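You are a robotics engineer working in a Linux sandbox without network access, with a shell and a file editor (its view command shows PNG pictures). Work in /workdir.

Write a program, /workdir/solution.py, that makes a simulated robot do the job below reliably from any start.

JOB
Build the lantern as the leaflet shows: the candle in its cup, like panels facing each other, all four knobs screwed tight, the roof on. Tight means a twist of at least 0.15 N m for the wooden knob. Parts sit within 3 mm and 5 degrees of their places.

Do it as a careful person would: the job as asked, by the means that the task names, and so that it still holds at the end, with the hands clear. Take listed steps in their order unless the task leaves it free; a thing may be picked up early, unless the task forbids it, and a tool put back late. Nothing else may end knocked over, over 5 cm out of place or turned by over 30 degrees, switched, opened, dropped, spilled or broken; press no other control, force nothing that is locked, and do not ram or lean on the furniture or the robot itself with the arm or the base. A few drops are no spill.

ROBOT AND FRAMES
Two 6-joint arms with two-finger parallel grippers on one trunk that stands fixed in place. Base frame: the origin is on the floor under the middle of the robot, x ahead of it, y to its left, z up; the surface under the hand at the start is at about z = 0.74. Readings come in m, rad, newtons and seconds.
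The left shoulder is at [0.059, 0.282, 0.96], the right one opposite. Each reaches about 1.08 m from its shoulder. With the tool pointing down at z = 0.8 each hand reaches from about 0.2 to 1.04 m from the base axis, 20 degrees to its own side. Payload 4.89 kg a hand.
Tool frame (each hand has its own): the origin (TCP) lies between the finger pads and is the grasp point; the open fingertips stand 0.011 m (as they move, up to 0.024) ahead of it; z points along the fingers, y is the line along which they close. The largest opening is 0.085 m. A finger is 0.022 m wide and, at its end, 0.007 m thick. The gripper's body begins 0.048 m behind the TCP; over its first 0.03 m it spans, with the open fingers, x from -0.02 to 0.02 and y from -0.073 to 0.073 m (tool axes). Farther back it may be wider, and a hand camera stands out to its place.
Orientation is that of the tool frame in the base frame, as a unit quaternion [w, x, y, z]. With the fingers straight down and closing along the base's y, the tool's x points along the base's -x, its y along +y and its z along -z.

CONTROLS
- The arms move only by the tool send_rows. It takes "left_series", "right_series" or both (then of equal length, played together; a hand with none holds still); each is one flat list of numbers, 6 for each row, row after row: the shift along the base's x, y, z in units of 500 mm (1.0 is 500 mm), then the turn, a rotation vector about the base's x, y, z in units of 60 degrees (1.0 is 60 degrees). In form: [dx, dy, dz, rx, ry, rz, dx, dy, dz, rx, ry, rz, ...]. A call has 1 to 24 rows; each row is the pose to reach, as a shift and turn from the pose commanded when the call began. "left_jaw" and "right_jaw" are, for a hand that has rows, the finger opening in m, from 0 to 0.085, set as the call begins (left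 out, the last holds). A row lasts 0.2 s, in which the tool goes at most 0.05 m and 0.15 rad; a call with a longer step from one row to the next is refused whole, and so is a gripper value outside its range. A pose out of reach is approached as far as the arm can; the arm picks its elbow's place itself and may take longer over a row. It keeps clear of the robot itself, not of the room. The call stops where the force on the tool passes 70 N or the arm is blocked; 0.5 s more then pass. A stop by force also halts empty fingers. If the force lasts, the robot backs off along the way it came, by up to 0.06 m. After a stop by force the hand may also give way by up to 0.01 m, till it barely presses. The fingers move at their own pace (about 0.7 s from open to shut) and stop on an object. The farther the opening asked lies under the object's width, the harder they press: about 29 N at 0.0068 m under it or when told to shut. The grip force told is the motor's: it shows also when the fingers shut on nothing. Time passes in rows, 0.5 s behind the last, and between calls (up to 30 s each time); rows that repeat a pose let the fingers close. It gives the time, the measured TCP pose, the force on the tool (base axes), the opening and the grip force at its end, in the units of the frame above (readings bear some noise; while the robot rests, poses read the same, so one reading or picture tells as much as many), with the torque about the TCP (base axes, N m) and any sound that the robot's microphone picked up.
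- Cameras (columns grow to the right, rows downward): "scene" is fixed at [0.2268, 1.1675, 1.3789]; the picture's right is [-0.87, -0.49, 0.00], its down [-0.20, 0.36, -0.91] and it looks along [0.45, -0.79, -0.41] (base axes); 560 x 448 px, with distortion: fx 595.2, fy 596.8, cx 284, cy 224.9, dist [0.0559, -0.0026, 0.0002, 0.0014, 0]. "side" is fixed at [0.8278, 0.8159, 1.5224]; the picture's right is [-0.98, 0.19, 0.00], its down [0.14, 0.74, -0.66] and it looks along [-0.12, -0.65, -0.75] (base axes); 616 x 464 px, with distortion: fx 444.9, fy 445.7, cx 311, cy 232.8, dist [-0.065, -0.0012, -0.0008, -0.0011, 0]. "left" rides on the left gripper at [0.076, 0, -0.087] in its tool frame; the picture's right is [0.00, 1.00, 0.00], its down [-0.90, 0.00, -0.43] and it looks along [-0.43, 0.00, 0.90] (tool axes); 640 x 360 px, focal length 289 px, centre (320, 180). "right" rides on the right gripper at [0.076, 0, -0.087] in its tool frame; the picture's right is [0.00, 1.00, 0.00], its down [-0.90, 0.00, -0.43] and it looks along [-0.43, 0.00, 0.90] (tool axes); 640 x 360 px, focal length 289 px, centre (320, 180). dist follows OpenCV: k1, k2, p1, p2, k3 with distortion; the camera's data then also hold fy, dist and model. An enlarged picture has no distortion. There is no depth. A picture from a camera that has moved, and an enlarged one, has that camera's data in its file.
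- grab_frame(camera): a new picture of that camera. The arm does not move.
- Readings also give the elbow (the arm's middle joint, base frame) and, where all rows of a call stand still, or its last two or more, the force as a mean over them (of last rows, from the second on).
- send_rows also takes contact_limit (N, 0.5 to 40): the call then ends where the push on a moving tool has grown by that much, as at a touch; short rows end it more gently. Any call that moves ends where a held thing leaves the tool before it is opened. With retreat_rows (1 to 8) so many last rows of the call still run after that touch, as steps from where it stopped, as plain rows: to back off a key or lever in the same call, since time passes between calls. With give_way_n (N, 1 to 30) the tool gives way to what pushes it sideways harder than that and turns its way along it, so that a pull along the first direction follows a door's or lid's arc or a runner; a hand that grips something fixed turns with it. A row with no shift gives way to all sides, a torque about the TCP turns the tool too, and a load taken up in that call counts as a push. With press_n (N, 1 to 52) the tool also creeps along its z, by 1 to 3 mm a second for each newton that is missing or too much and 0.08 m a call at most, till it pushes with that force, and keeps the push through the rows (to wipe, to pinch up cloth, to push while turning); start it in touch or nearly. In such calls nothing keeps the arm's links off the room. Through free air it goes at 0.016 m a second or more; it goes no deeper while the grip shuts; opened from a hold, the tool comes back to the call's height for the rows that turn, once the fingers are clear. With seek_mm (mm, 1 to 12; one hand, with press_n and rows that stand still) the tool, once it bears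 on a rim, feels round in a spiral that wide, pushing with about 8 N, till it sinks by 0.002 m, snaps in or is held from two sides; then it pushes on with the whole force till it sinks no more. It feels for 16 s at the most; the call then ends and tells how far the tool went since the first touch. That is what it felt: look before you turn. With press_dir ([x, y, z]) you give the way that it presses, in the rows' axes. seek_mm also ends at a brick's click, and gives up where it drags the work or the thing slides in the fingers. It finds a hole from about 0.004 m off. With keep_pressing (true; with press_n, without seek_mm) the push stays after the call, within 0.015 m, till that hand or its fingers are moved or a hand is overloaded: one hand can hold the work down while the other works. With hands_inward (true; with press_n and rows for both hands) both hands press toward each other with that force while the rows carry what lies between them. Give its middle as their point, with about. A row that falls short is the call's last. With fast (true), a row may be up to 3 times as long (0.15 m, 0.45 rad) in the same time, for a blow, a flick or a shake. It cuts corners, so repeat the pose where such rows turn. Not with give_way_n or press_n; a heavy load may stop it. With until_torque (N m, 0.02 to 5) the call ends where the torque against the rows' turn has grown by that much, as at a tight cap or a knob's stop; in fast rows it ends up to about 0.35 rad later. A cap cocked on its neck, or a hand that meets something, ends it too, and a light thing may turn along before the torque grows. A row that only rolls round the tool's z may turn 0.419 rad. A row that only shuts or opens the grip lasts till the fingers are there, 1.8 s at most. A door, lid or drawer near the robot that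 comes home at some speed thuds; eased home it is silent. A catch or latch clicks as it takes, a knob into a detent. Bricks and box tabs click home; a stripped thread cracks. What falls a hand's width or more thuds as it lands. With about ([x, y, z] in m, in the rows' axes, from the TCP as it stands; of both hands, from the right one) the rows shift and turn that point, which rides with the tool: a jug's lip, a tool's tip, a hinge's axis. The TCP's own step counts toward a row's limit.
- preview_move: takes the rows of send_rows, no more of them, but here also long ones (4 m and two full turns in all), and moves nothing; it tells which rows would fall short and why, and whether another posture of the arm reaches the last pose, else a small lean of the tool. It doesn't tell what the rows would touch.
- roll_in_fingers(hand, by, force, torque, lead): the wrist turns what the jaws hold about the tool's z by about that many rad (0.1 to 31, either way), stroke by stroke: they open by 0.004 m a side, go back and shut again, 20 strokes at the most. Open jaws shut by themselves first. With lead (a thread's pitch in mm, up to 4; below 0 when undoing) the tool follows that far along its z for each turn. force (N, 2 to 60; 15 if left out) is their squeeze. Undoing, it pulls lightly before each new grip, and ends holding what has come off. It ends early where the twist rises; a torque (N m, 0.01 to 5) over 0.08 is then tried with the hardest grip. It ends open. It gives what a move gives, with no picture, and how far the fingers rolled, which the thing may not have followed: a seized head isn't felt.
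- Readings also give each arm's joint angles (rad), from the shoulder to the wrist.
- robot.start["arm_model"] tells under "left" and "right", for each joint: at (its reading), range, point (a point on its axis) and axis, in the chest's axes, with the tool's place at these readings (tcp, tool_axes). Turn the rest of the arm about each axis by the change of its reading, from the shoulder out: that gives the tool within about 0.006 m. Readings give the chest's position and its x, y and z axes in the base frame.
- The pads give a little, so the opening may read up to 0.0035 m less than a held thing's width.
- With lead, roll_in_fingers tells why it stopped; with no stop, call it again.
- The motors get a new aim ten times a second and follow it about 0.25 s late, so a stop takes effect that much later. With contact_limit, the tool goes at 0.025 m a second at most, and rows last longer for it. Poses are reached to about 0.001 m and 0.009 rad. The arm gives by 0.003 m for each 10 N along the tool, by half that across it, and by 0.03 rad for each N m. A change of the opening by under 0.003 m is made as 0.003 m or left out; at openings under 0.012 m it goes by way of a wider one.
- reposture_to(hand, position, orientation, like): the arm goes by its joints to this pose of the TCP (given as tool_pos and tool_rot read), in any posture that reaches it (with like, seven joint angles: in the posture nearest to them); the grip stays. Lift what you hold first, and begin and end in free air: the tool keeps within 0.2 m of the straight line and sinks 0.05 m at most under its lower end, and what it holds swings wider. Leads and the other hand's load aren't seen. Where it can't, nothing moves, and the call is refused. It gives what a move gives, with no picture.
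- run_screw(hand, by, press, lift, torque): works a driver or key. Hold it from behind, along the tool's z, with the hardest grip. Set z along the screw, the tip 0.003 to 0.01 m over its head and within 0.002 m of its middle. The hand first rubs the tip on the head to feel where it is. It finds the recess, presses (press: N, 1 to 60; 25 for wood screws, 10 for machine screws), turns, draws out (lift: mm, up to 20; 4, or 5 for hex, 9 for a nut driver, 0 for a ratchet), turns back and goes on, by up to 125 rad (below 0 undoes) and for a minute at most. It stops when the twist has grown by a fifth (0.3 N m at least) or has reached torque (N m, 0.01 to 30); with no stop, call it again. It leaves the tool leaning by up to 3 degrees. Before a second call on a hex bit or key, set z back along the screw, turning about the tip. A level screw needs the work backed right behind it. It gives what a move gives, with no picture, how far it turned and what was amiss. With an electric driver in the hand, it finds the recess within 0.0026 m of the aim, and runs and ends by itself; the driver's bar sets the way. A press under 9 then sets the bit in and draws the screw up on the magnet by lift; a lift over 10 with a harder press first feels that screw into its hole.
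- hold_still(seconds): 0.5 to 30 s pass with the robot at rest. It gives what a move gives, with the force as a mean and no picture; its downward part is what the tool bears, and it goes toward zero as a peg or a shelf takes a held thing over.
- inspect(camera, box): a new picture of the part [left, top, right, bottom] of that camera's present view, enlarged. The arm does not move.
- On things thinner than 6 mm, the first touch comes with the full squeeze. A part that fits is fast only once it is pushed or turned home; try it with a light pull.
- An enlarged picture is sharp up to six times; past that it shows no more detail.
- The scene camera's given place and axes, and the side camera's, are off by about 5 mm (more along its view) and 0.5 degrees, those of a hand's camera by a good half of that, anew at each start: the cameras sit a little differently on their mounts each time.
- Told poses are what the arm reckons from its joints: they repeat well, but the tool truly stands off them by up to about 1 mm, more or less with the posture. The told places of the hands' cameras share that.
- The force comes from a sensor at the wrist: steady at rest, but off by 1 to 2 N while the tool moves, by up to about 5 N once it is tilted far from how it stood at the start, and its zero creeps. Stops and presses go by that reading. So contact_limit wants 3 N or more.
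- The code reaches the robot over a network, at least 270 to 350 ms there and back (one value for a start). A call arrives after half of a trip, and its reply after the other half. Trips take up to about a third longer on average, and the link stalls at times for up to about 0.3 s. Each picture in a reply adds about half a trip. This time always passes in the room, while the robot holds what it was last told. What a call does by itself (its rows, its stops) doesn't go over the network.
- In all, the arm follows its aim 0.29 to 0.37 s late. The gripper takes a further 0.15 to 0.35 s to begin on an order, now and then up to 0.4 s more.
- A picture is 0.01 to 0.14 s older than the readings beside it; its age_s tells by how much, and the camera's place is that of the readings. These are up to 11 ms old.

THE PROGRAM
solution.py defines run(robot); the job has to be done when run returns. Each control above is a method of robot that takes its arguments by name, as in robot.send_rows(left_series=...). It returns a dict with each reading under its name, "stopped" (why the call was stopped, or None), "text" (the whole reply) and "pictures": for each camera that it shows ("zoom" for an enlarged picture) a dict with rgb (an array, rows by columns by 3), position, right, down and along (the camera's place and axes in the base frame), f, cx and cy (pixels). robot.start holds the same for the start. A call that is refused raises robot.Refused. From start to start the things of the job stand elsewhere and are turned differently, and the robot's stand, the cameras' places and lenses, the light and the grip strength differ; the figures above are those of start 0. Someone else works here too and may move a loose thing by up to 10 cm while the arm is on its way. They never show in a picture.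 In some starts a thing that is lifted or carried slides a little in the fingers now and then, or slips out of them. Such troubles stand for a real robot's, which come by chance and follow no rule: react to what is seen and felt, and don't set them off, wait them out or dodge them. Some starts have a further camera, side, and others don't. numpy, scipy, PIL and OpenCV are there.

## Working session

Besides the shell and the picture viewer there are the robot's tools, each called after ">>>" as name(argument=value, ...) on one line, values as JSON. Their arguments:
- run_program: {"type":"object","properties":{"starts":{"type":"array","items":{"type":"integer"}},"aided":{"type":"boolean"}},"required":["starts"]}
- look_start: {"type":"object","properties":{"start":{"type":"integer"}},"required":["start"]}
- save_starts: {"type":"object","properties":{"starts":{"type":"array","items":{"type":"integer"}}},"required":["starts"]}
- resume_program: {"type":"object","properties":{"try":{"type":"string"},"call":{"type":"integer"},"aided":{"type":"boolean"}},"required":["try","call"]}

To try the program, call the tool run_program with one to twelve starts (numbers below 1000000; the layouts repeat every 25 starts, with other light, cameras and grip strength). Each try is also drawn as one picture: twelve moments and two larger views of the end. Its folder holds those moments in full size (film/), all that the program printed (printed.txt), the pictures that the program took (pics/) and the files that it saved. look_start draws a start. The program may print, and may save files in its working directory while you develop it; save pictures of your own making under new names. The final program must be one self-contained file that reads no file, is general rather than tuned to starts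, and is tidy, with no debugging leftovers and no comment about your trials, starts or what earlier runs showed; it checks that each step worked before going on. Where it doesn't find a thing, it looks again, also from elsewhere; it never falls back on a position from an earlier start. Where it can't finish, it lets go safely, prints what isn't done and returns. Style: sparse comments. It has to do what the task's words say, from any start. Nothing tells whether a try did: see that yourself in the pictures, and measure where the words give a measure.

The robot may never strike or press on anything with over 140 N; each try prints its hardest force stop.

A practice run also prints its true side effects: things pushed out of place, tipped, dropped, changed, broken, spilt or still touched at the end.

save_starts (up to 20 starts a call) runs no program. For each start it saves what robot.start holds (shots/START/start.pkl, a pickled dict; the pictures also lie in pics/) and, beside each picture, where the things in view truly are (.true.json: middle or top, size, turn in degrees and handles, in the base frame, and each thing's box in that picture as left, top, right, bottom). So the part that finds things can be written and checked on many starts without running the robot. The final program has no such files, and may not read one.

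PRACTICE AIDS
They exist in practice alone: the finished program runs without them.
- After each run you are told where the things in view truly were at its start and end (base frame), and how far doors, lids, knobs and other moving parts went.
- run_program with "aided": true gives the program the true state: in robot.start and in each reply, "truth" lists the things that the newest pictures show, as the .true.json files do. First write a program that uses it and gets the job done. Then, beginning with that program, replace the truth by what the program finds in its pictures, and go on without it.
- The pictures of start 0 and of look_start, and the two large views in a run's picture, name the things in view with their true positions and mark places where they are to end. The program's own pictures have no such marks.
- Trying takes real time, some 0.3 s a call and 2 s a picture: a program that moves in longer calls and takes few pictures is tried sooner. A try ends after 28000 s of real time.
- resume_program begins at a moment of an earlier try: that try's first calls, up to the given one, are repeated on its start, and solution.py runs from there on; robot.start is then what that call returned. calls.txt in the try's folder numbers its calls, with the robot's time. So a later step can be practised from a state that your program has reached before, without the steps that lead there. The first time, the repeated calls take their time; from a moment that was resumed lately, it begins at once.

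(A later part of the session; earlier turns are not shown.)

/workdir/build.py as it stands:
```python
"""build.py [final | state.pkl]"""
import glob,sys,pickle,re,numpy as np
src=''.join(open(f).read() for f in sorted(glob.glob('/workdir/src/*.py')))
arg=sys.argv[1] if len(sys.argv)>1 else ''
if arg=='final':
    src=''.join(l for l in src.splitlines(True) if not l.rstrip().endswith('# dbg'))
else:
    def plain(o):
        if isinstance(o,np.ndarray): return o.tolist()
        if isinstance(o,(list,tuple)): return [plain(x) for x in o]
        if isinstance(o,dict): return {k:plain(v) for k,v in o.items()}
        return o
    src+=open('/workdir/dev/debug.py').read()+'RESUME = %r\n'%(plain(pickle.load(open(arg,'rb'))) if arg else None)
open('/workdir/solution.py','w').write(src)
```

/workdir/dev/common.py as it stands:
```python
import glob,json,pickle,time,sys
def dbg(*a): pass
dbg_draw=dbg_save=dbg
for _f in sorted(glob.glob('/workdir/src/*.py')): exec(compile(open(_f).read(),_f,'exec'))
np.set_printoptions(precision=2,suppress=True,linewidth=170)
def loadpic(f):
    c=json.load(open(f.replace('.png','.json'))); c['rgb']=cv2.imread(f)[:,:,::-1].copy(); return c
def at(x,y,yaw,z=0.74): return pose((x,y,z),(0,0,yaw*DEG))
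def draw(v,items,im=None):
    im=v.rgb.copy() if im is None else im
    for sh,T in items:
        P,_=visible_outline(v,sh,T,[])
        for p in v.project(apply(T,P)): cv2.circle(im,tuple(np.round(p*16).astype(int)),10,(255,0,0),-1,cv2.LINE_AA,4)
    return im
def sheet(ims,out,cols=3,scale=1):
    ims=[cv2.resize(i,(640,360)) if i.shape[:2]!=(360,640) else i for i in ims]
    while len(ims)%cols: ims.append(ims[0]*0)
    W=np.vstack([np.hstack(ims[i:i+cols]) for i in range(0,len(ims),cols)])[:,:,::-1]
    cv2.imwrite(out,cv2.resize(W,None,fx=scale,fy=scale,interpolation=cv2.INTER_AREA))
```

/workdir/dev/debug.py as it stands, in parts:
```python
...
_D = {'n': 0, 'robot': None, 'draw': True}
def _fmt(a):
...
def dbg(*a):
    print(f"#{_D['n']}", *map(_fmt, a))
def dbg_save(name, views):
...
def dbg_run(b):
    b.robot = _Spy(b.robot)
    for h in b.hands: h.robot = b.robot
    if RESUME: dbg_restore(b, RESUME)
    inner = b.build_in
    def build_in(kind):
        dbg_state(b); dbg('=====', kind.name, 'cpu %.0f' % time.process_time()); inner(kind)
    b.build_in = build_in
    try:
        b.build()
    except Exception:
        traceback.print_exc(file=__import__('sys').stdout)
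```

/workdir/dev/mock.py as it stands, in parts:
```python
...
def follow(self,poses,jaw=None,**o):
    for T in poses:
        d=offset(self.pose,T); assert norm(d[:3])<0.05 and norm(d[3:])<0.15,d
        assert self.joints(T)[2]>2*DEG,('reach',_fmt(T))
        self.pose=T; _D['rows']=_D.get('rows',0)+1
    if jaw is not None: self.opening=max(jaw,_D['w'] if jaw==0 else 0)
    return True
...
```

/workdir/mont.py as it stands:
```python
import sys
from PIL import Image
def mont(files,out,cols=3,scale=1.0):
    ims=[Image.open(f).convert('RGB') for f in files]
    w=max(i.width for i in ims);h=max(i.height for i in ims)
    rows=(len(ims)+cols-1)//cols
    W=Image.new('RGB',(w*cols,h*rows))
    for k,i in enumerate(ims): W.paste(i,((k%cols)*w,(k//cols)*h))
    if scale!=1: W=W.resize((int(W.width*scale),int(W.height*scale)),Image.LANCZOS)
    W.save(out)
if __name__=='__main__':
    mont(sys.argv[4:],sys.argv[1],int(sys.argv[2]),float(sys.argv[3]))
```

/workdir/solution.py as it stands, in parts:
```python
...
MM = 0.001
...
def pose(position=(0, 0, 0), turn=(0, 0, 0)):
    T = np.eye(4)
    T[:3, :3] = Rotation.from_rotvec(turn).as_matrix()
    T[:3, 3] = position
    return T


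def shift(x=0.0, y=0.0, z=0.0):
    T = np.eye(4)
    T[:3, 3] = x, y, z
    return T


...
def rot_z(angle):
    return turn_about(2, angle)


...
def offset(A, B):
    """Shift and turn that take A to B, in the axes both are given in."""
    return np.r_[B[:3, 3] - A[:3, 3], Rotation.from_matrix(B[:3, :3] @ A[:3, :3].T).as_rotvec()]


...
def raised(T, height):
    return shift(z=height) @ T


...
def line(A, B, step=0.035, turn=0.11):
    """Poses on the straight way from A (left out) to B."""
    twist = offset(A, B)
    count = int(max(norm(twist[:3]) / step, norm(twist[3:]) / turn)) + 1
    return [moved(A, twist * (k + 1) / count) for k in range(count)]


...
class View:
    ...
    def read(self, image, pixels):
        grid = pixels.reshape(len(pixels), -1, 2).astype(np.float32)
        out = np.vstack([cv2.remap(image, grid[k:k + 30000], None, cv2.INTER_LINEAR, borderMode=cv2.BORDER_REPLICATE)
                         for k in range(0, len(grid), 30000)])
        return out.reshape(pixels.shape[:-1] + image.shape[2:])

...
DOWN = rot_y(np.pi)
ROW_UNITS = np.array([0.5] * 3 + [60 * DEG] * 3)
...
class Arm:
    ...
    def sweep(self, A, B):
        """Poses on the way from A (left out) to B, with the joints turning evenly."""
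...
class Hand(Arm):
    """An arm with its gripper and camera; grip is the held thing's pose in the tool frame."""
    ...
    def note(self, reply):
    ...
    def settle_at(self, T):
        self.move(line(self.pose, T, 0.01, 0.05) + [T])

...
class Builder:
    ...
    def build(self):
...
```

```bash
cd /workdir && wc -l src/*.py; grep -v " rows " runs/007_start0/printed.txt | head -60 | cut -c1-220; grep -n "#\(9[0-9]\|10[0-9]\|11[0-9]\) .*rows" runs/007_start0/printed.txt | cut -c1-200
```

```text
  227 src/a_geometry.py
  151 src/b_parts.py
  282 src/c_vision.py
   89 src/d_search.py
  153 src/e_arm.py
  240 src/f_plan.py
  348 src/g_job.py
 1490 total
#5 calibrate left 0.42732718493879135
#9 calibrate left 0.9463822071111857
#25 calibrate right 0.9553919594057654
#38   found leaflet (1098.1 120.8 740.0|-2.6 t0.0) 0.47
#38   found leaflet (1103.0 245.9 740.0|-2.6 t0.0) 0.22
#38   found leaflet (1039.9 -103.4 740.2|-111.9 t0.0) 0.09
#38   found leaflet (1069.4 172.9 740.0|-11.9 t0.0) 0.08
#38   found leaflet (1072.5 42.8 739.9|96.1 t0.0) 0.07
#38   found base (888.3 129.9 741.2|82.5 t0.2) 0.59
#38   found base (880.2 131.2 740.8|81.8 t0.1) 0.3
#38   found base (991.9 -123.0 739.9|-0.1 t0.1) 0.24
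#38   found base (892.2 158.3 741.1|82.5 t0.0) 0.23
#38   found base (825.5 315.7 739.4|79.6 t0.1) 0.07
#38   slot arched panel (762.4 315.4 745.9|89.9 t0.1) 0.69 0.41
#38   slot crossed panel (804.5 315.3 746.5|90.0 t0.1) 0.67 0.63
#38   slot arched panel (846.7 315.5 746.2|90.0 t0.1) 0.62 0.82
#38   slot crossed panel (888.8 315.4 746.3|90.1 t0.1) 0.66 0.72
#38   slot arched panel (738.0 320.1 745.2|89.5 t0.0) 0.23 0.01
#38   slot crossed panel (776.2 312.1 745.0|88.8 t0.0) 0.27 0.0
#38   slot crossed panel (824.8 317.7 744.8|89.3 t0.0) 0.22 0.0
#38   slot crossed panel (862.8 312.6 745.3|90.0 t0.0) 0.26 0.0
#38   slot crossed panel (768.8 313.6 746.0|90.4 t0.0) 0.38 0.0
#38   slot crossed panel (811.6 314.6 745.7|92.1 t0.0) 0.32 0.07
#38   slot arched panel (852.6 320.6 746.5|93.3 t0.0) 0.3 0.56
#38   slot crossed panel (895.4 325.3 745.1|90.1 t0.0) 0.35 0.13
#38   slot crossed panel (825.0 317.8 745.1|89.7 t0.1) 0.22 0.0
#38   slot arched panel (862.8 312.6 745.7|90.0 t0.1) 0.26 0.0
#38   slot crossed panel (904.7 312.6 745.8|89.8 t0.1) 0.23 0.03
#38   slot arched panel (950.8 315.9 746.2|91.7 t0.1) 0.25 0.01
#38   slot crossed panel (830.2 317.5 745.1|93.1 t0.0) 0.25 0.0
#38   slot crossed panel (869.8 318.7 745.5|92.9 t0.0) 0.26 0.36
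#38   slot arched panel (906.7 324.2 745.8|93.8 t0.0) 0.16 0.01
#38   slot arched panel (954.1 321.7 745.9|94.4 t0.0) 0.22 0.01
#38   slot crossed panel (792.1 283.5 745.8|-179.3 t0.0) 0.25 0.0
#38   slot arched panel (795.2 320.2 745.5|-179.3 t0.0) 0.24 0.0
#38   slot crossed panel (799.3 368.1 745.9|-178.2 t0.0) 0.32 0.0
#38   slot arched panel (799.9 408.2 745.2|-179.7 t0.0) 0.14 0.0
#38   slot arched panel (939.4 -142.1 746.0|87.8 t0.0) 0.2 0.0
#38   slot arched panel (980.7 -144.2 746.2|90.0 t0.0) 0.18 0.0
#38   slot arched panel (1015.5 -142.6 745.9|88.0 t0.0) 0.09 0.0
#38   slot crossed panel (1064.0 -146.1 746.0|89.0 t0.0) 0.03 0.0
#38   slot crossed panel (1064.4 -157.9 746.1|-92.7 t0.0) 0.02 0.0
#38   slot arched panel (1015.9 -151.4 746.0|-91.0 t0.0) 0.06 0.0
#38   slot arched panel (981.8 -154.5 745.8|-89.6 t0.0) 0.18 0.0
#38   slot arched panel (939.1 -155.2 746.0|-89.2 t0.0) 0.17 0.0
#38   slot arched panel (762.4 315.4 745.9|89.9 t0.1) 0.69 0.41
#38   slot crossed panel (804.5 315.3 746.5|90.0 t0.1) 0.67 0.63
#38   slot arched panel (846.7 315.5 746.2|90.0 t0.1) 0.62 0.82
#38   slot crossed panel (888.8 315.4 746.3|90.1 t0.1) 0.66 0.72
#38   slot arched panel (762.4 315.4 745.9|89.9 t0.1) 0.69 0.41
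#38   slot crossed panel (804.5 315.3 746.5|90.0 t0.1) 0.67 0.63
#38   slot arched panel (846.7 315.5 746.2|90.0 t0.1) 0.62 0.82
#38   slot crossed panel (888.8 315.4 746.3|90.1 t0.1) 0.66 0.72
#38   found top frame (998.7 -127.3 739.8|-0.4 t0.0) 0.49
#38   found top frame (1226.7 318.4 739.9|5.3 t0.0) 0.0
#38   found roof (797.1 -121.1 743.0|56.5 t0.0) 0.54
#38   found roof (797.1 -121.1 743.0|56.5 t0.0) 0.54
#38   found roof (796.9 -120.9 743.1|56.6 t0.0) 0.54
#38   found roof (796.9 -120.9 743.0|56.6 t0.0) 0.53
#38   found roof (1198.0 352.6 740.9|0.2 t0.0) 0.23
193:#91 R (730.5 -99.3 1050.1|-159.7 t0.1) w85.3 F[0.1, -0.3, 0.3] T[0.03, 0.02, 0.01] rows 8 {'right_jaw': 0.085} (730.0 -100.0 1050.0|-160.0 t0.0)
194:#93 R (729.6 -49.1 1050.2|160.1 t0.1) w85.3 F[0.2, 0.0, -0.1] T[-0.01, 0.03, 0.0] rows 9 {'right_jaw': 0.085} (730.0 -50.0 1050.0|160.0 t0.0)
195:#95 R (760.5 -248.9 1049.1|160.2 t0.2) w85.3 F[-0.2, 0.3, 0.1] T[-0.04, -0.02, 0.0] rows 8 {'right_jaw': 0.085} (760.0 -250.0 1050.0|160.0 t0.0)
196:#97 R (780.2 -449.3 1049.9|159.7 t0.2) w85.3 F[-0.1, 0.3, -0.2] T[-0.05, 0.0, 0.0] rows 8 {'right_jaw': 0.085} (780.0 -450.0 1050.0|160.0 t0.0)
250:#99 R (449.5 -419.7 1099.8|179.8 t0.4) w85.3 F[0.4, 0.1, 0.3] T[-0.01, 0.06, 0.01] rows 11 {} (450.0 -420.0 1100.0|180.0 t0.0)
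251:#100 L (840.5 190.0 942.7|-142.4 t0.1) w22.4 F[-0.3, -0.1, 0.4] T[0.0, -0.07, -0.01] rows 18 {'left_jaw': 0.022} (840.5 190.1 942.1|-142.5 t0.2)
253:#102 L (840.5 190.8 876.8|-142.8 t0.5) w22.4 F[0.0, -0.6, -0.3] T[0.07, -0.05, -0.01] rows 7 {'contact_limit': 6} (840.5 190.4 876.8|-142.5 t0.2)
254:#103 L (840.7 190.6 877.0|-142.8 t0.5) w5.4 F[1.3, -2.0, -0.2] T[0.1, -0.07, -0.02] rows 1 {'left_jaw': 0.0} (840.5 190.8 876.8|-142.8 t0.5)
256:#104 L (840.8 191.2 885.8|-142.8 t1.5) w5.4 F[-0.9, 0.2, -12.5] T[0.67, 0.38, -0.01] rows 2 {} (840.7 190.6 891.0|-142.8 t0.5)
257:#105 L (650.9 63.0 896.6|-115.6 t2.4) w6.1 F[2.5, 1.1, -7.7] T[0.29, 0.3, -0.02] rows 22 {} (650.9 62.9 890.2|-115.5 t0.0)
258:#106 L (651.2 62.1 885.5|-115.4 t0.6) w5.4 F[-0.9, 0.5, 12.4] T[0.09, 0.09, 0.01] rows 10 {} (650.9 62.9 876.7|-115.5 t0.0)
259:#107 L (650.7 62.4 885.7|-115.6 t1.1) w15.0 F[-0.5, 0.2, 0.2] T[-0.02, -0.11, -0.01] rows 1 {'left_jaw': 0.014499999999999999} (651.2 62.1 885.5|-115.4 t0.6)
260:#108 L (650.2 62.6 945.7|-115.5 t0.6) w15.0 F[-0.1, -0.2, -0.6] T[0.04, -0.04, -0.02] rows 4 {} (650.7 62.4 955.7|-115.6 t1.1)
264:#110 L (451.0 419.7 1100.4|-179.7 t0.2) w15.0 F[0.0, 0.1, -0.5] T[-0.01, -0.05, 0.0] rows 18 {} (450.0 420.0 1100.0|180.0 t0.0)
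265:#111 R (649.5 118.6 939.2|-179.3 t0.3) w68.3 F[-0.1, -0.4, 0.3] T[0.05, -0.01, 0.0] rows 22 {'right_jaw': 0.068} (649.1 118.1 939.2|-179.6 t0.0)
266:#112 R (636.7 151.6 808.5|-179.8 t0.1) w68.3 F[-0.2, 0.3, 0.5] T[-0.05, -0.03, 0.0] rows 5 {'right_jaw': 0.068} (636.9 151.8 808.8|-179.6 t0.0)
268:#114 R (636.4 151.3 767.7|-179.3 t0.1) w68.0 F[0.0, -0.3, 0.1] T[0.03, 0.02, 0.0] rows 5 {'contact_limit': 6} (635.8 150.6 767.1|-179.5 t0.0)
269:#115 R (636.4 151.3 768.0|-179.3 t0.2) w52.0 F[-0.5, -0.4, 3.0] T[0.02, -0.03, 0.01] rows 1 {'right_jaw': 0.0} (636.4 151.3 767.7|-179.3 t0.1)
271:#116 R (636.0 151.4 792.3|-179.3 t0.0) w52.0 F[-0.3, 0.0, -0.9] T[-0.02, -0.05, -0.01] rows 4 {} (636.4 151.3 793.0|-179.3 t0.2)
272:#117 R (729.4 63.6 818.3|-150.5 t0.2) w52.0 F[-0.1, -0.1, -0.3] T[0.0, 0.0, 0.0] rows 15 {} (729.2 63.6 817.6|-150.4 t0.2)
273:#118 R (729.3 63.6 818.1|-150.5 t0.2) w52.0 F[0.0, -0.3, -0.4] T[0.04, 0.0, 0.0] rows 2 {} (729.4 63.6 818.3|-150.5 t0.2)
```

```bash
cd /workdir && grep -v " rows \|slot" runs/007_start0/printed.txt | grep -n "#38\|#68.*found\|Not\|^#\(99\|1[0-2]\)" | sed -n 18,110p | cut -c1-180 | grep -v "#68 .* \(leaflet\|base\|roof\|frame\|cup\)"; cd runs/007_start0; python3 ../../mont.py ../../m1.png 3 0.9 $(ls d*.jpg)
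```

```text
21:#38   found cup (636.9 151.8 739.6|-0.6 t0.0) 0.58
22:#38   found cup (636.9 151.8 739.6|0.4 t0.0) 0.57
23:#38   found cup (636.8 155.7 739.6|-5.7 t0.0) 0.37
24:#38   found cup (637.8 155.7 739.8|5.4 t0.0) 0.36
25:#38   found cup (1123.0 373.6 740.1|-0.9 t0.0) 0.08
26:#38   found post (859.2 548.5 739.7|64.0 t0.1) 0.7
27:#38   found post (761.2 482.5 740.1|-10.7 t0.0) 0.66
28:#38   found post (761.2 482.5 740.1|-10.7 t0.0) 0.66
29:#38   found post (761.2 482.5 740.1|79.3 t0.0) 0.66
30:#38   found post (761.2 482.5 740.1|79.3 t0.0) 0.66
31:#38   found post (785.7 546.4 739.5|97.9 t0.1) 0.59
32:#38   found post (979.0 346.4 740.2|-9.7 t0.0) 0.57
33:#38   found post (788.0 555.2 739.9|-4.8 t0.0) 0.5
34:#38   found post (860.1 558.7 739.7|74.7 t0.1) 0.43
35:#38   found post (997.7 343.5 740.3|79.1 t0.0) 0.4
36:#38   found post (974.0 362.8 739.7|81.1 t0.0) 0.28
37:#38   found candle (746.8 188.5 740.6|-2.6 t0.0) 0.52
38:#38   found candle (747.1 196.3 740.2|2.6 t0.0) 0.25
39:#38   found candle (750.3 -245.3 740.0|7.1 t0.0) 0.2
40:#38   found candle (804.2 -307.5 739.5|-3.0 t0.0) 0.18
41:#38   found candle (824.4 549.6 740.1|-0.0 t0.0) 0.16
42:#38   found knob (802.1 -311.4 740.8|29.5 t0.0) 0.59
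43:#38   found knob (802.1 -311.4 740.8|29.5 t0.0) 0.59
44:#38   found knob (741.7 -244.2 741.1|36.1 t0.0) 0.58
45:#38   found knob (888.0 -293.8 740.6|15.3 t0.0) 0.58
46:#38   found knob (741.7 -244.2 741.0|36.1 t0.0) 0.58
47:#38   found knob (966.8 -257.7 740.5|36.5 t0.0) 0.56
48:#38   found knob (801.7 -315.9 737.9|26.9 t0.0) 0.34
49:#38   found knob (801.7 -316.0 737.8|-18.3 t0.0) 0.33
50:#38   found knob (880.6 -296.0 739.8|17.9 t0.0) 0.2
51:#38   found knob (958.8 -259.7 739.8|8.8 t0.0) 0.13
52:#38   found knob (832.8 377.4 739.8|0.3 t0.0) 0.02
53:Not found yet: top frame
71:#68   found post (761.2 482.7 739.8|-11.8 t0.0) 0.69
72:#68   found post (761.2 482.7 739.8|78.2 t0.0) 0.69
73:#68   found post (761.2 482.7 739.8|78.2 t0.0) 0.69
74:#68   found post (761.2 482.7 739.8|78.2 t0.0) 0.69
75:#68   found post (859.4 548.5 739.7|64.0 t0.1) 0.68
76:#68   found post (785.4 546.0 739.7|9.2 t0.1) 0.62
77:#68   found post (977.4 346.7 742.0|-9.2 t0.0) 0.58
78:#68   found post (863.2 557.4 739.7|-19.6 t0.1) 0.38
79:#68   found post (990.6 356.3 739.1|84.6 t0.1) 0.35
80:#68   found post (997.8 345.0 739.2|36.2 t0.0) 0.34
81:#68   found post (1060.5 398.3 739.4|-1.1 t0.3) 0.28
82:#68   found candle (746.7 188.3 741.2|2.0 t0.0) 0.47
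83:#68   found candle (803.5 -315.2 740.1|-0.0 t0.0) 0.26
84:#68   found candle (803.5 -315.4 740.2|0.0 t0.0) 0.26
85:#68   found candle (744.7 -240.1 739.9|-1.9 t0.0) 0.25
86:#68   found candle (743.9 -248.1 739.7|6.0 t0.0) 0.24
87:#68   found knob (741.7 -244.3 740.4|34.8 t0.0) 0.61
88:#68   found knob (801.9 -311.5 741.0|-17.3 t0.0) 0.56
89:#68   found knob (801.9 -311.5 741.0|27.7 t0.0) 0.56
90:#68   found knob (965.8 -257.4 742.1|34.4 t0.0) 0.52
91:#68   found knob (887.9 -293.9 741.1|14.3 t0.0) 0.52
92:#68   found knob (962.6 -261.6 740.0|10.3 t0.0) 0.28
93:#68   found knob (736.2 -240.7 739.5|7.8 t0.0) 0.25
94:#68   found knob (880.7 -296.1 740.2|13.9 t0.0) 0.2
95:#68   found knob (797.1 -317.2 739.9|5.1 t0.0) 0.17
96:#68   found knob (894.7 -284.0 740.5|21.0 t0.0) 0.1
97:#68   found knob (813.2 -319.8 740.0|15.5 t0.0) 0.09
98:Not found yet: top frame
142:Not found yet: top frame
144:#101   measure base (887.5 129.6 742.6|82.5 t0.2) <-0.09 0.36 0.78|0.01 0.05 -0.00> q 0.65 c 0.93 n 612
145:#103   width 0.0054
146:#109   measure base (728.8 63.3 742.8|134.6 t0.1) <8.77 33.35 0.97|0.00 -0.09 25.13> q 0.65 c 0.95 n 564
147:#109 ===== cup cpu 90
148:#109 plan cup right (636.9 151.8 766.8|-179.6 t0.0) -> (728.7 63.3 789.8|-150.4 t0.1) 0.06
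149:#113   measure cup (635.8 150.6 741.1|0.5 t0.0) <-1.04 -1.26 0.33|-0.01 -0.01 0.05> q 0.74 c 0.68 n 135
150:#115   width 0.052
151:#120   grip cup <-0.26 -0.04 -0.15|0.19 -0.32 -0.02> q 0.73 0.73 n 126
152:#120   measure base (726.8 63.2 743.1|134.7 t0.1) <-1.95 -0.15 0.33|-0.11 0.14 0.04> q 0.80 c 0.76 n 330
153:#120   near <-0.03 -0.05 0.05|-0.01 -0.02 -0.01> q 0.73 n 61
154:#123   feel 3.0 1.15
155:#125 ===== candle cpu 91
156:#125 plan candle left (746.8 188.4 792.4|-147.1 t0.0) -> (726.8 63.3 818.4|164.7 t0.1) 0.22
157:#129   measure candle (752.5 194.5 741.2|-12.1 t0.0) <5.72 6.10 0.03|-0.00 -0.00 0.00> q 0.17 c 0.85 n 90
```

View /workdir/m1.png

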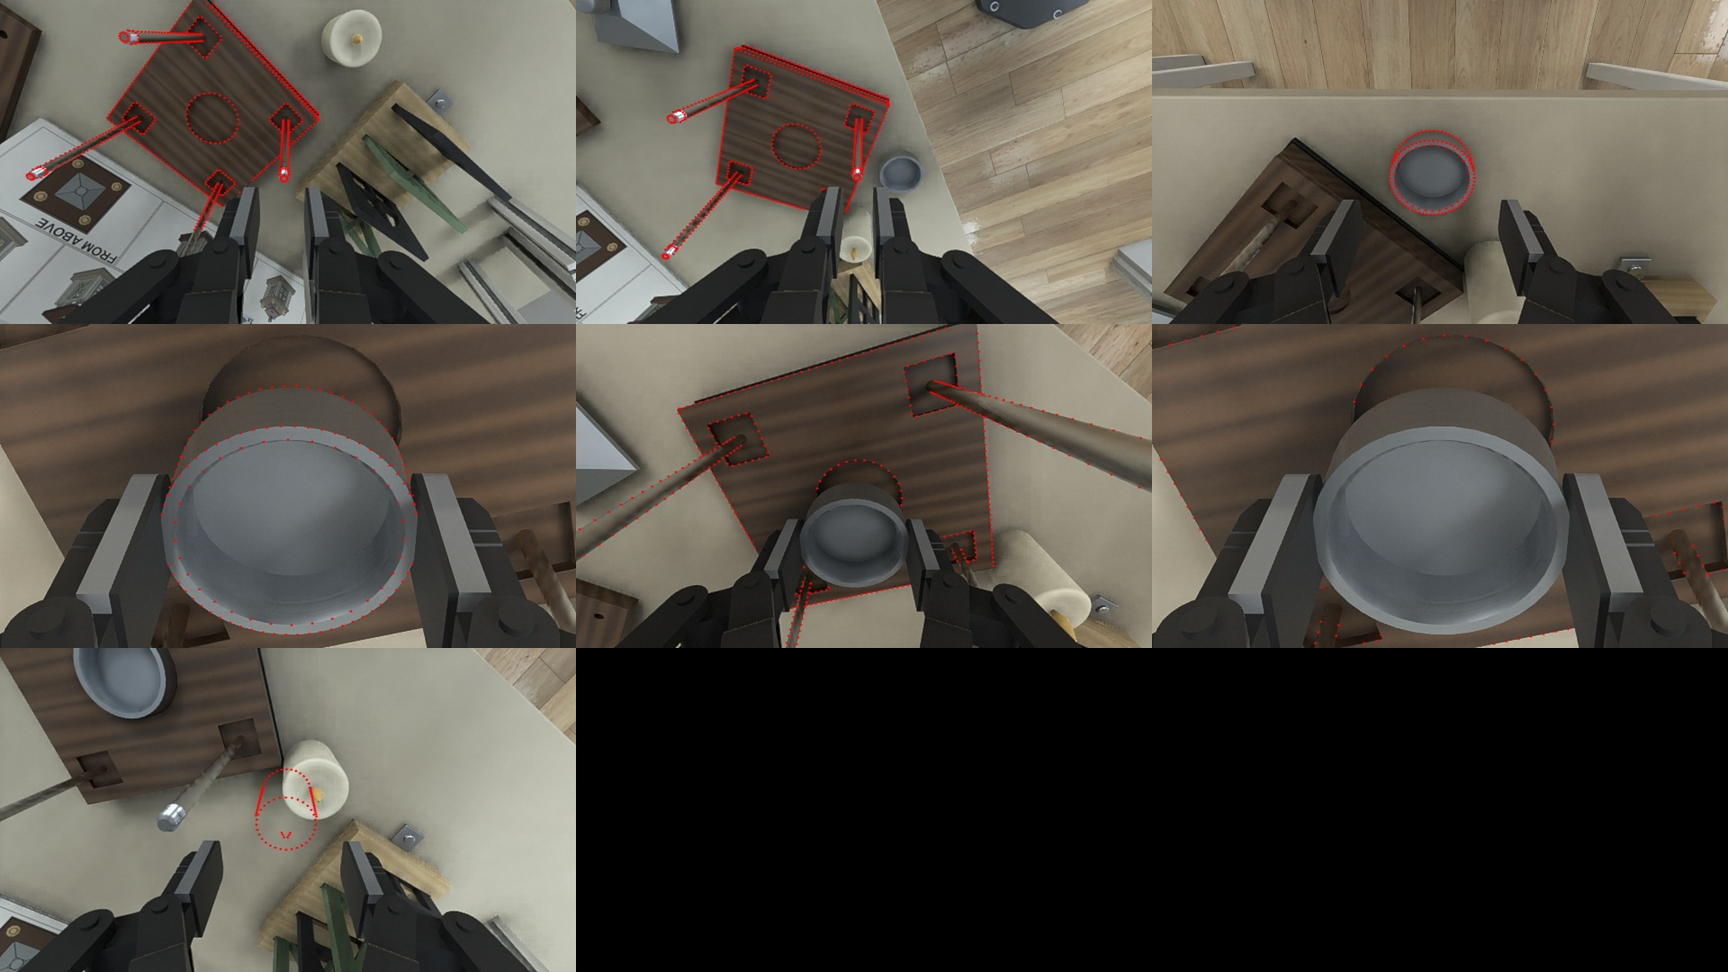

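```bash
cd /workdir
python3 - <<'E'
s=open('dev/debug.py').read()
s=s.replace('''    print(f"#{_D['n']}", *map(_fmt, a))''','''    with open('log.txt', 'a') as f: print(f"#{_D['n']}", *map(_fmt, a), file=f)''')
s=s.replace("traceback.print_exc(file=__import__('sys').stdout)","dbg(traceback.format_exc()); print(traceback.format_exc().splitlines()[-1])")
open('dev/debug.py','w').write(s)
E
python3 build.py; cat >> solution.py <<'E'
def run(robot):
    h=Hand(robot,'left'); r=Hand(robot,'right')
    r.follow(r.sweep(r.pose,shift(.45,-.42,1.1)@DOWN))
    def show(tag,C):
        p=h.pose.copy(); print(tag,_fmt(offset(C,p)),h.force,h.opening,h.stopped or '', 'tip',_fmt(offset(C@shift(z=.1),p@shift(z=.1)))[:18])
    def raw(rows,**k):
        h.note(robot.send_rows(left_series=np.ravel([np.array(x)/ROW_UNITS for x in rows]).tolist(),**k))
    Z=np.zeros(6); dz=np.array([0,0,-1,0,0,0])*MM
    for goal in (shift(.76,0.0,1.02)@rot_z(.5)@DOWN,shift(.70,0.07,1.02)@rot_z(-1)@DOWN):
        h.follow(h.sweep(h.pose,goal),jaw=0.02); show('arrive',goal)
        for k in range(2): h.note(robot.hold_still(seconds=0.5)); show(' hold',goal)
        for k in range(2): raw([Z,Z]); show(' zero',goal)
        for k in range(4): h.settle_at(goal); show(' settle',goal)
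        C=goal
        for k in range(5): raw([dz*(i+1) for i in range(4)]); C=raised(C,-4*MM); show(' slow4',C)
        for k in range(2): raw([dz*(i+1)*10 for i in range(2)]); C=raised(C,-20*MM); show(' fast20',C)
        for k in range(4): raw([[0.0005,0,0,0,0,0]]); C=shift(x=.0005)@C; show(' x.5',C)
    goal=shift(.66,0.40,.785)@DOWN
    h.follow(h.sweep(h.pose,raised(goal,.2)),jaw=0); h.follow(line(h.pose,goal)); h.settle_at(goal); C=goal
    raw([dz*(i+1)*2 for i in range(9)]); C=raised(C,-18*MM); show('near',C)
    for k in range(7): raw([dz]); C=raised(C,-MM); show(' press %.1f'%(C[2,3]*1000),C)
    for k in range(3): h.note(robot.hold_still(seconds=1)); show(' hold',C)
    raw([Z,Z]); show(' zero',C)
    raw([-dz*10]); C=raised(C,10*MM); show(' up10',C)
    for k in range(2): h.note(robot.hold_still(seconds=0.5)); show(' hold',C)
    for step in (0.5,1,3):
        h.settle_at(raised(goal,-.014)); raw([dz*(i+1)*step for i in range(int(12/step))],contact_limit=5); show('guard %.1f'%step,shift(.66,.4,.74)@DOWN)
        h.note(robot.hold_still(seconds=1)); show(' hold',shift(.66,.4,.74)@DOWN)
        raw([-dz*5]); show(' up5',shift(.66,.4,.74)@DOWN)
E
```

```text
(no output)
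```

>>> run_program(starts=[0])

```text
start 0: the program ran to its end; ended at 112 s after 71 calls; force stops 0; side effects: none; picture: runs/008_start0/film.png
truly, at the start (base frame, m): lantern base middle [0.887, 0.13, 0.815], turned -97.0 degrees; candle cup middle [0.637, 0.151, 0.749], turned 94.0 degrees; flameless candle middle [0.747, 0.188, 0.778], turned -22.0 degrees; corner post middle [0.761, 0.482, 0.795], turned -102.0 degrees; corner post middle [0.785, 0.545, 0.795], turned -81.0 degrees; corner post middle [0.978, 0.347, 0.795], turned -100.0 degrees; corner post middle [0.858, 0.547, 0.795], turned -116.0 degrees; arched panel middle [0.762, 0.315, 0.799], turned -90.0 degrees; crossed panel middle [0.804, 0.315, 0.799], turned -90.0 degrees; arched panel middle [0.846, 0.315, 0.799], turned -90.0 degrees; crossed panel middle [0.888, 0.315, 0.799], turned -90.0 degrees; top frame middle [0.998, -0.127, 0.746], turned 180.0 degrees; lantern roof middle [0.797, -0.12, 0.771], turned 57.0 degrees; wooden knob middle [0.967, -0.256, 0.753], turned -32.0 degrees; wooden knob middle [0.888, -0.293, 0.753], turned 81.0 degrees; wooden knob middle [0.802, -0.31, 0.753], turned 140.0 degrees
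truly, at the end (base frame, m): lantern base middle [0.887, 0.13, 0.815], turned -97.0 degrees; candle cup middle [0.637, 0.151, 0.749], turned 94.0 degrees; flameless candle middle [0.747, 0.188, 0.778], turned -22.0 degrees; corner post middle [0.761, 0.482, 0.795], turned -102.0 degrees; corner post middle [0.785, 0.545, 0.795], turned -81.0 degrees; corner post middle [0.978, 0.347, 0.795], turned -100.0 degrees; corner post middle [0.858, 0.547, 0.795], turned -116.0 degrees; arched panel middle [0.762, 0.315, 0.799], turned -90.0 degrees; crossed panel middle [0.804, 0.315, 0.799], turned -90.0 degrees; arched panel middle [0.846, 0.315, 0.799], turned -90.0 degrees; crossed panel middle [0.888, 0.315, 0.799], turned -90.0 degrees; top frame middle [0.998, -0.127, 0.746], turned 180.0 degrees; lantern roof middle [0.797, -0.12, 0.771], turned 57.0 degrees; wooden knob middle [0.967, -0.256, 0.753], turned -32.0 degrees; wooden knob middle [0.888, -0.293, 0.753], turned 81.0 degrees; wooden knob middle [0.802, -0.31, 0.753], turned 140.0 degrees
 0.10 0.10|-0.34 -0.11 0.34> [-0.4 -0.2 -0.1] 0.0  tip <-0.20 -0.50 0.10|
 press 765.0 <-0.40 -0.10 0.10|-0.34 -0.11 0.34> [-0.5 -0.1 -0.1] 0.0  tip <-0.20 -0.70 0.10|
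 press 764.0 <-0.50 0.00 0.20|-0.34 -0.11 0.34> [-0.5  0.2 -0.1] 0.0  tip <-0.30 -0.60 0.20|
 press 763.0 <-0.50 0.00 1.10|-0.23 -0.11 0.34> [-0.2 -0.3  2. ] 0.0  tip <-0.30 -0.40 1.10|
 press 762.0 <-0.50 0.00 2.10|-0.23 -0.11 0.34> [-1.2 -0.2  5.3] 0.0  tip <-0.30 -0.40 2.10|
 press 761.0 <-0.50 0.00 3.10|-0.23 -0.11 0.34> [-1.6 -0.2  7.3] 0.0  tip <-0.30 -0.40 3.10|
 press 760.0 <-0.50 0.00 4.00|-0.23 -0.11 0.34> [-2.2 -0.1  9.6] 0.0  tip <-0.30 -0.40 4.00|
 hold <-0.50 0.00 4.00|-0.23 -0.11 0.34> [-2.3  0.   9.6] 0.0  tip <-0.30 -0.40 4.00|
 hold <-0.50 0.00 4.00|-0.23 -0.11 0.34> [-2.3 -0.1  9.6] 0.0  tip <-0.30 -0.40 4.00|
 hold <-0.50 0.00 4.00|-0.23 -0.11 0.34> [-1.9  0.   9.7] 0.0  tip <-0.30 -0.40 4.00|
 zero <-0.40 0.00 4.00|-0.23 -0.11 0.34> [-2.1 -0.2  9.9] 0.0  tip <-0.20 -0.40 4.00|
 up10 <-0.60 0.00 -0.60|-0.34 -0.11 0.34> [-0.3  0.1 -0.5] 0.0  tip <-0.40 -0.60 -0.60
 hold <-0.60 0.00 -0.40|-0.34 -0.11 0.34> [-0.5  0.2 -0.4] 0.0  tip <-0.40 -0.60 -0.40
 hold <-0.60 0.00 -0.30|-0.34 -0.11 0.34> [-0.3 -0.1 -0.4] 0.0  tip <-0.40 -0.60 -0.30
guard 0.5 <0.20 0.20 24.20|0.23 0.11 -0.23> [ 0.  -0.1  0.3] 0.0 stopped in row 19 (left hand): the force on the tool changed by as much as was asked; the commanded pose now lies on the row's line, as far along as the tool got tip <0.00 0.60 24.20|0
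 hold <0.30 0.20 24.20|0.23 0.11 -0.23> [-0.3 -0.3  0.6] 0.0  tip <0.10 0.60 24.20|0
 up5 <0.20 0.20 28.70|0.23 0.11 -0.23> [-1.  -0.3  0. ] 0.0  tip <0.00 0.60 28.70|0
guard 1.0 <0.10 0.20 24.10|0.23 0.11 -0.23> [-0.5  0.2  0.1] 0.0 stopped in row 11 (left hand): the force on the tool changed by as much as was asked; the commanded pose now lies on the row's line, as far along as the tool got tip <-0.10 0.60 24.10|
 hold <0.10 0.20 24.10|0.23 0.11 -0.23> [-0.2  0.1 -0.3] 0.0  tip <-0.10 0.60 24.10|
 up5 <0.00 0.20 28.70|0.23 0.11 -0.23> [-0.1 -0.3 -0.9] 0.0  tip <-0.20 0.60 28.70|
guard 3.0 <0.40 -0.50 24.20|-0.34 -0.11 0.34> [-0.4 -0.3  0.7] 0.0 stopped in row 4 (left hand): the force on the tool changed by as much as was asked; the commanded pose now lies on the row's line, as far along as the tool got tip <0.60 -1.10 24.20|
 hold <0.50 -0.40 24.20|-0.34 -0.11 0.34> [-0.3 -0.4  0.3] 0.0  tip <0.70 -1.00 24.20|
 up5 <0.40 -0.20 29.40|-0.34 -0.11 0.34> [-1.2  0.4 -1. ] 0.0  tip <0.60 -0.80 29.40|
```

```bash
cd /workdir && head -52 runs/008_start0/printed.txt | cut -c1-130
```

```text
arrive <-0.40 0.40 0.60|0.25 -0.05 -0.05> [-0.6 -0.1 -0.2] 0.0197  tip <-0.30 0.84 0.60|0
 hold <-0.50 0.40 -0.20|0.06 -0.22 -0.05> [-0.5  0.5  0.1] 0.0197  tip <-0.11 0.50 -0.20|
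 hold <-0.50 0.40 -0.10|0.06 -0.22 -0.05> [-0.5  0.4 -0.1] 0.0197  tip <-0.11 0.50 -0.10|
 zero <-0.50 0.40 -0.10|0.06 -0.22 -0.05> [-0.3  0.4  0.3] 0.0197  tip <-0.11 0.50 -0.10|
 zero <-0.50 0.40 -0.10|0.06 -0.22 -0.05> [-0.3  0.6  0.1] 0.0197  tip <-0.11 0.50 -0.10|
 settle <0.20 -0.50 0.00|-0.20 0.30 -0.05> [-0.4  1.  -0.1] 0.0197  tip <-0.33 -0.84 0.00|
 settle <0.30 0.90 -0.30|0.06 -0.22 -0.05> [-0.4  0.  -0.1] 0.0197  tip <0.69 1.00 -0.30|0
 settle <0.00 -0.80 -0.20|0.06 -0.22 -0.05> [ 0.2  0.7 -0.5] 0.0197  tip <0.39 -0.70 -0.20|
 settle <-0.40 0.20 1.00|-0.20 0.30 -0.05> [ 0.3 -0.7  0.1] 0.0197  tip <-0.93 -0.14 1.00|
 slow4 <-0.50 0.20 0.70|-0.20 0.30 -0.05> [ 0.  -0.6  0.2] 0.0197  tip <-1.03 -0.14 0.70|
 slow4 <-0.50 0.20 1.10|-0.20 0.30 -0.05> [-0.2 -0.4 -0.7] 0.0197  tip <-1.03 -0.14 1.10|
 slow4 <-0.30 0.30 0.70|-0.20 0.30 -0.05> [-0.1 -0.5  0.3] 0.0197  tip <-0.83 -0.04 0.70|
 slow4 <-0.30 0.30 0.70|-0.20 0.30 -0.05> [-0.6 -0.4 -0.4] 0.0197  tip <-0.83 -0.04 0.70|
 slow4 <-0.40 0.20 1.00|-0.20 0.30 -0.05> [ 0.2 -0.2 -0.4] 0.0197  tip <-0.93 -0.14 1.00|
 fast20 <-0.10 0.20 0.70|-0.20 0.30 -0.05> [-0.2  0.2  0. ] 0.0197  tip <-0.63 -0.14 0.70|
 fast20 <-0.30 0.30 0.40|-0.09 0.33 -0.05> [-0.2  0.4  0.2] 0.0197  tip <-0.88 0.15 0.40|-
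 x.5 <-0.80 0.40 0.50|-0.20 0.30 -0.05> [-0.2 -0.1  0. ] 0.0197  tip <-1.33 0.06 0.50|-
 x.5 <0.40 0.00 0.30|-0.20 0.30 -0.05> [-0.7 -0.5 -0.2] 0.0197  tip <-0.13 -0.34 0.30|
 x.5 <-0.10 0.00 0.50|-0.20 0.30 -0.05> [-0.6 -0.4 -0.3] 0.0197  tip <-0.63 -0.34 0.50|
 x.5 <0.30 0.40 0.70|-0.20 0.30 -0.05> [-0.4 -0.7 -0.3] 0.0197  tip <-0.23 0.06 0.70|-
arrive <0.00 0.40 -0.70|-0.16 -0.05 0.42> [ 0.5  0.  -0.5] 0.0197  tip <0.08 0.13 -0.70|-
 hold <0.00 0.20 -0.60|-0.05 -0.10 0.58> [ 0.2  0.2 -0.8] 0.0197  tip <0.18 0.11 -0.60|-
 hold <0.00 0.20 -0.60|-0.05 -0.10 0.58> [ 0.5  0.3 -0.5] 0.0197  tip <0.18 0.11 -0.60|-
 zero <0.00 0.20 -0.60|-0.05 -0.10 0.58> [ 0.1  0.2 -0.6] 0.0197  tip <0.18 0.11 -0.60|-
 zero <0.00 0.20 -0.60|-0.05 -0.10 0.58> [ 0.1  0.3 -0.6] 0.0197  tip <0.18 0.11 -0.60|-
 settle <-0.10 0.10 0.00|-0.16 -0.05 0.07> [ 0.  -0.1 -0.9] 0.0197  tip <-0.02 -0.17 0.00|
 settle <-0.10 0.00 0.00|0.37 0.19 -0.50> [-0.2 -0.2 -0.4] 0.0197  tip <-0.43 0.64 0.00|0
 settle <-0.10 0.10 -0.10|-0.16 -0.05 0.07> [ 0.4  0.  -0.8] 0.0197  tip <-0.02 -0.17 -0.10
 settle <-0.10 0.10 0.00|-0.16 -0.05 0.07> [ 0.4 -0.2 -0.7] 0.0197  tip <-0.02 -0.17 0.00|
 slow4 <0.40 -0.60 0.60|-0.10 0.05 0.07> [-0.2  0.  -0.7] 0.0197  tip <0.30 -0.78 0.60|-
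 slow4 <0.30 -0.60 0.80|-0.16 -0.05 0.07> [-0.3 -0.2 -0.3] 0.0197  tip <0.38 -0.87 0.80|-
 slow4 <0.20 -0.80 1.00|-0.16 -0.05 0.07> [-0.3 -0.3  0.6] 0.0197  tip <0.28 -1.07 1.00|-
 slow4 <0.30 -0.80 0.90|-0.16 -0.05 0.07> [-0.5 -0.4  0.3] 0.0197  tip <0.38 -1.07 0.90|-
 slow4 <0.30 -0.90 0.10|-0.10 0.05 0.07> [-0.3 -0.1 -0.4] 0.0197  tip <0.20 -1.08 0.10|-
 fast20 <0.00 -0.50 0.20|-0.10 0.05 0.07> [ 0.  -0.2  0.3] 0.0197  tip <-0.10 -0.68 0.20|
 fast20 <0.20 -0.80 0.40|-0.10 0.05 0.07> [-0.1  0.1  0.2] 0.0197  tip <0.10 -0.98 0.40|-
 x.5 <-0.30 -0.90 0.60|-0.16 -0.05 0.07> [-0.4  0.1  0.5] 0.0197  tip <-0.22 -1.17 0.60|
 x.5 <-0.30 -0.20 0.70|-0.10 0.05 0.07> [-0.3 -0.5 -0.2] 0.0197  tip <-0.40 -0.38 0.70|
 x.5 <-0.20 -1.30 0.60|-0.16 -0.05 0.07> [-0.3  0.3 -0.4] 0.0197  tip <-0.12 -1.57 0.60|
 x.5 <0.10 -0.70 0.40|-0.16 -0.05 0.07> [-0.5  0.5 -0.1] 0.0197  tip <0.18 -0.97 0.40|-
near <-0.40 0.20 0.20|-0.34 -0.11 0.34> [-0.7 -0.3 -0.4] 0.0  tip <-0.20 -0.40 0.20|
 press 766.0 <-0.40 0.10 0.10|-0.34 -0.11 0.34> [-0.4 -0.2 -0.1] 0.0  tip <-0.20 -0.50 0.10|
 press 765.0 <-0.40 -0.10 0.10|-0.34 -0.11 0.34> [-0.5 -0.1 -0.1] 0.0  tip <-0.20 -0.70 0.10|
 press 764.0 <-0.50 0.00 0.20|-0.34 -0.11 0.34> [-0.5  0.2 -0.1] 0.0  tip <-0.30 -0.60 0.20|
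 press 763.0 <-0.50 0.00 1.10|-0.23 -0.11 0.34> [-0.2 -0.3  2. ] 0.0  tip <-0.30 -0.40 1.10|
 press 762.0 <-0.50 0.00 2.10|-0.23 -0.11 0.34> [-1.2 -0.2  5.3] 0.0  tip <-0.30 -0.40 2.10|
 press 761.0 <-0.50 0.00 3.10|-0.23 -0.11 0.34> [-1.6 -0.2  7.3] 0.0  tip <-0.30 -0.40 3.10|
 press 760.0 <-0.50 0.00 4.00|-0.23 -0.11 0.34> [-2.2 -0.1  9.6] 0.0  tip <-0.30 -0.40 4.00|
 hold <-0.50 0.00 4.00|-0.23 -0.11 0.34> [-2.3  0.   9.6] 0.0  tip <-0.30 -0.40 4.00|
 hold <-0.50 0.00 4.00|-0.23 -0.11 0.34> [-2.3 -0.1  9.6] 0.0  tip <-0.30 -0.40 4.00|
 hold <-0.50 0.00 4.00|-0.23 -0.11 0.34> [-1.9  0.   9.7] 0.0  tip <-0.30 -0.40 4.00|
 zero <-0.40 0.00 4.00|-0.23 -0.11 0.34> [-2.1 -0.2  9.9] 0.0  tip <-0.20 -0.40 4.00|
```

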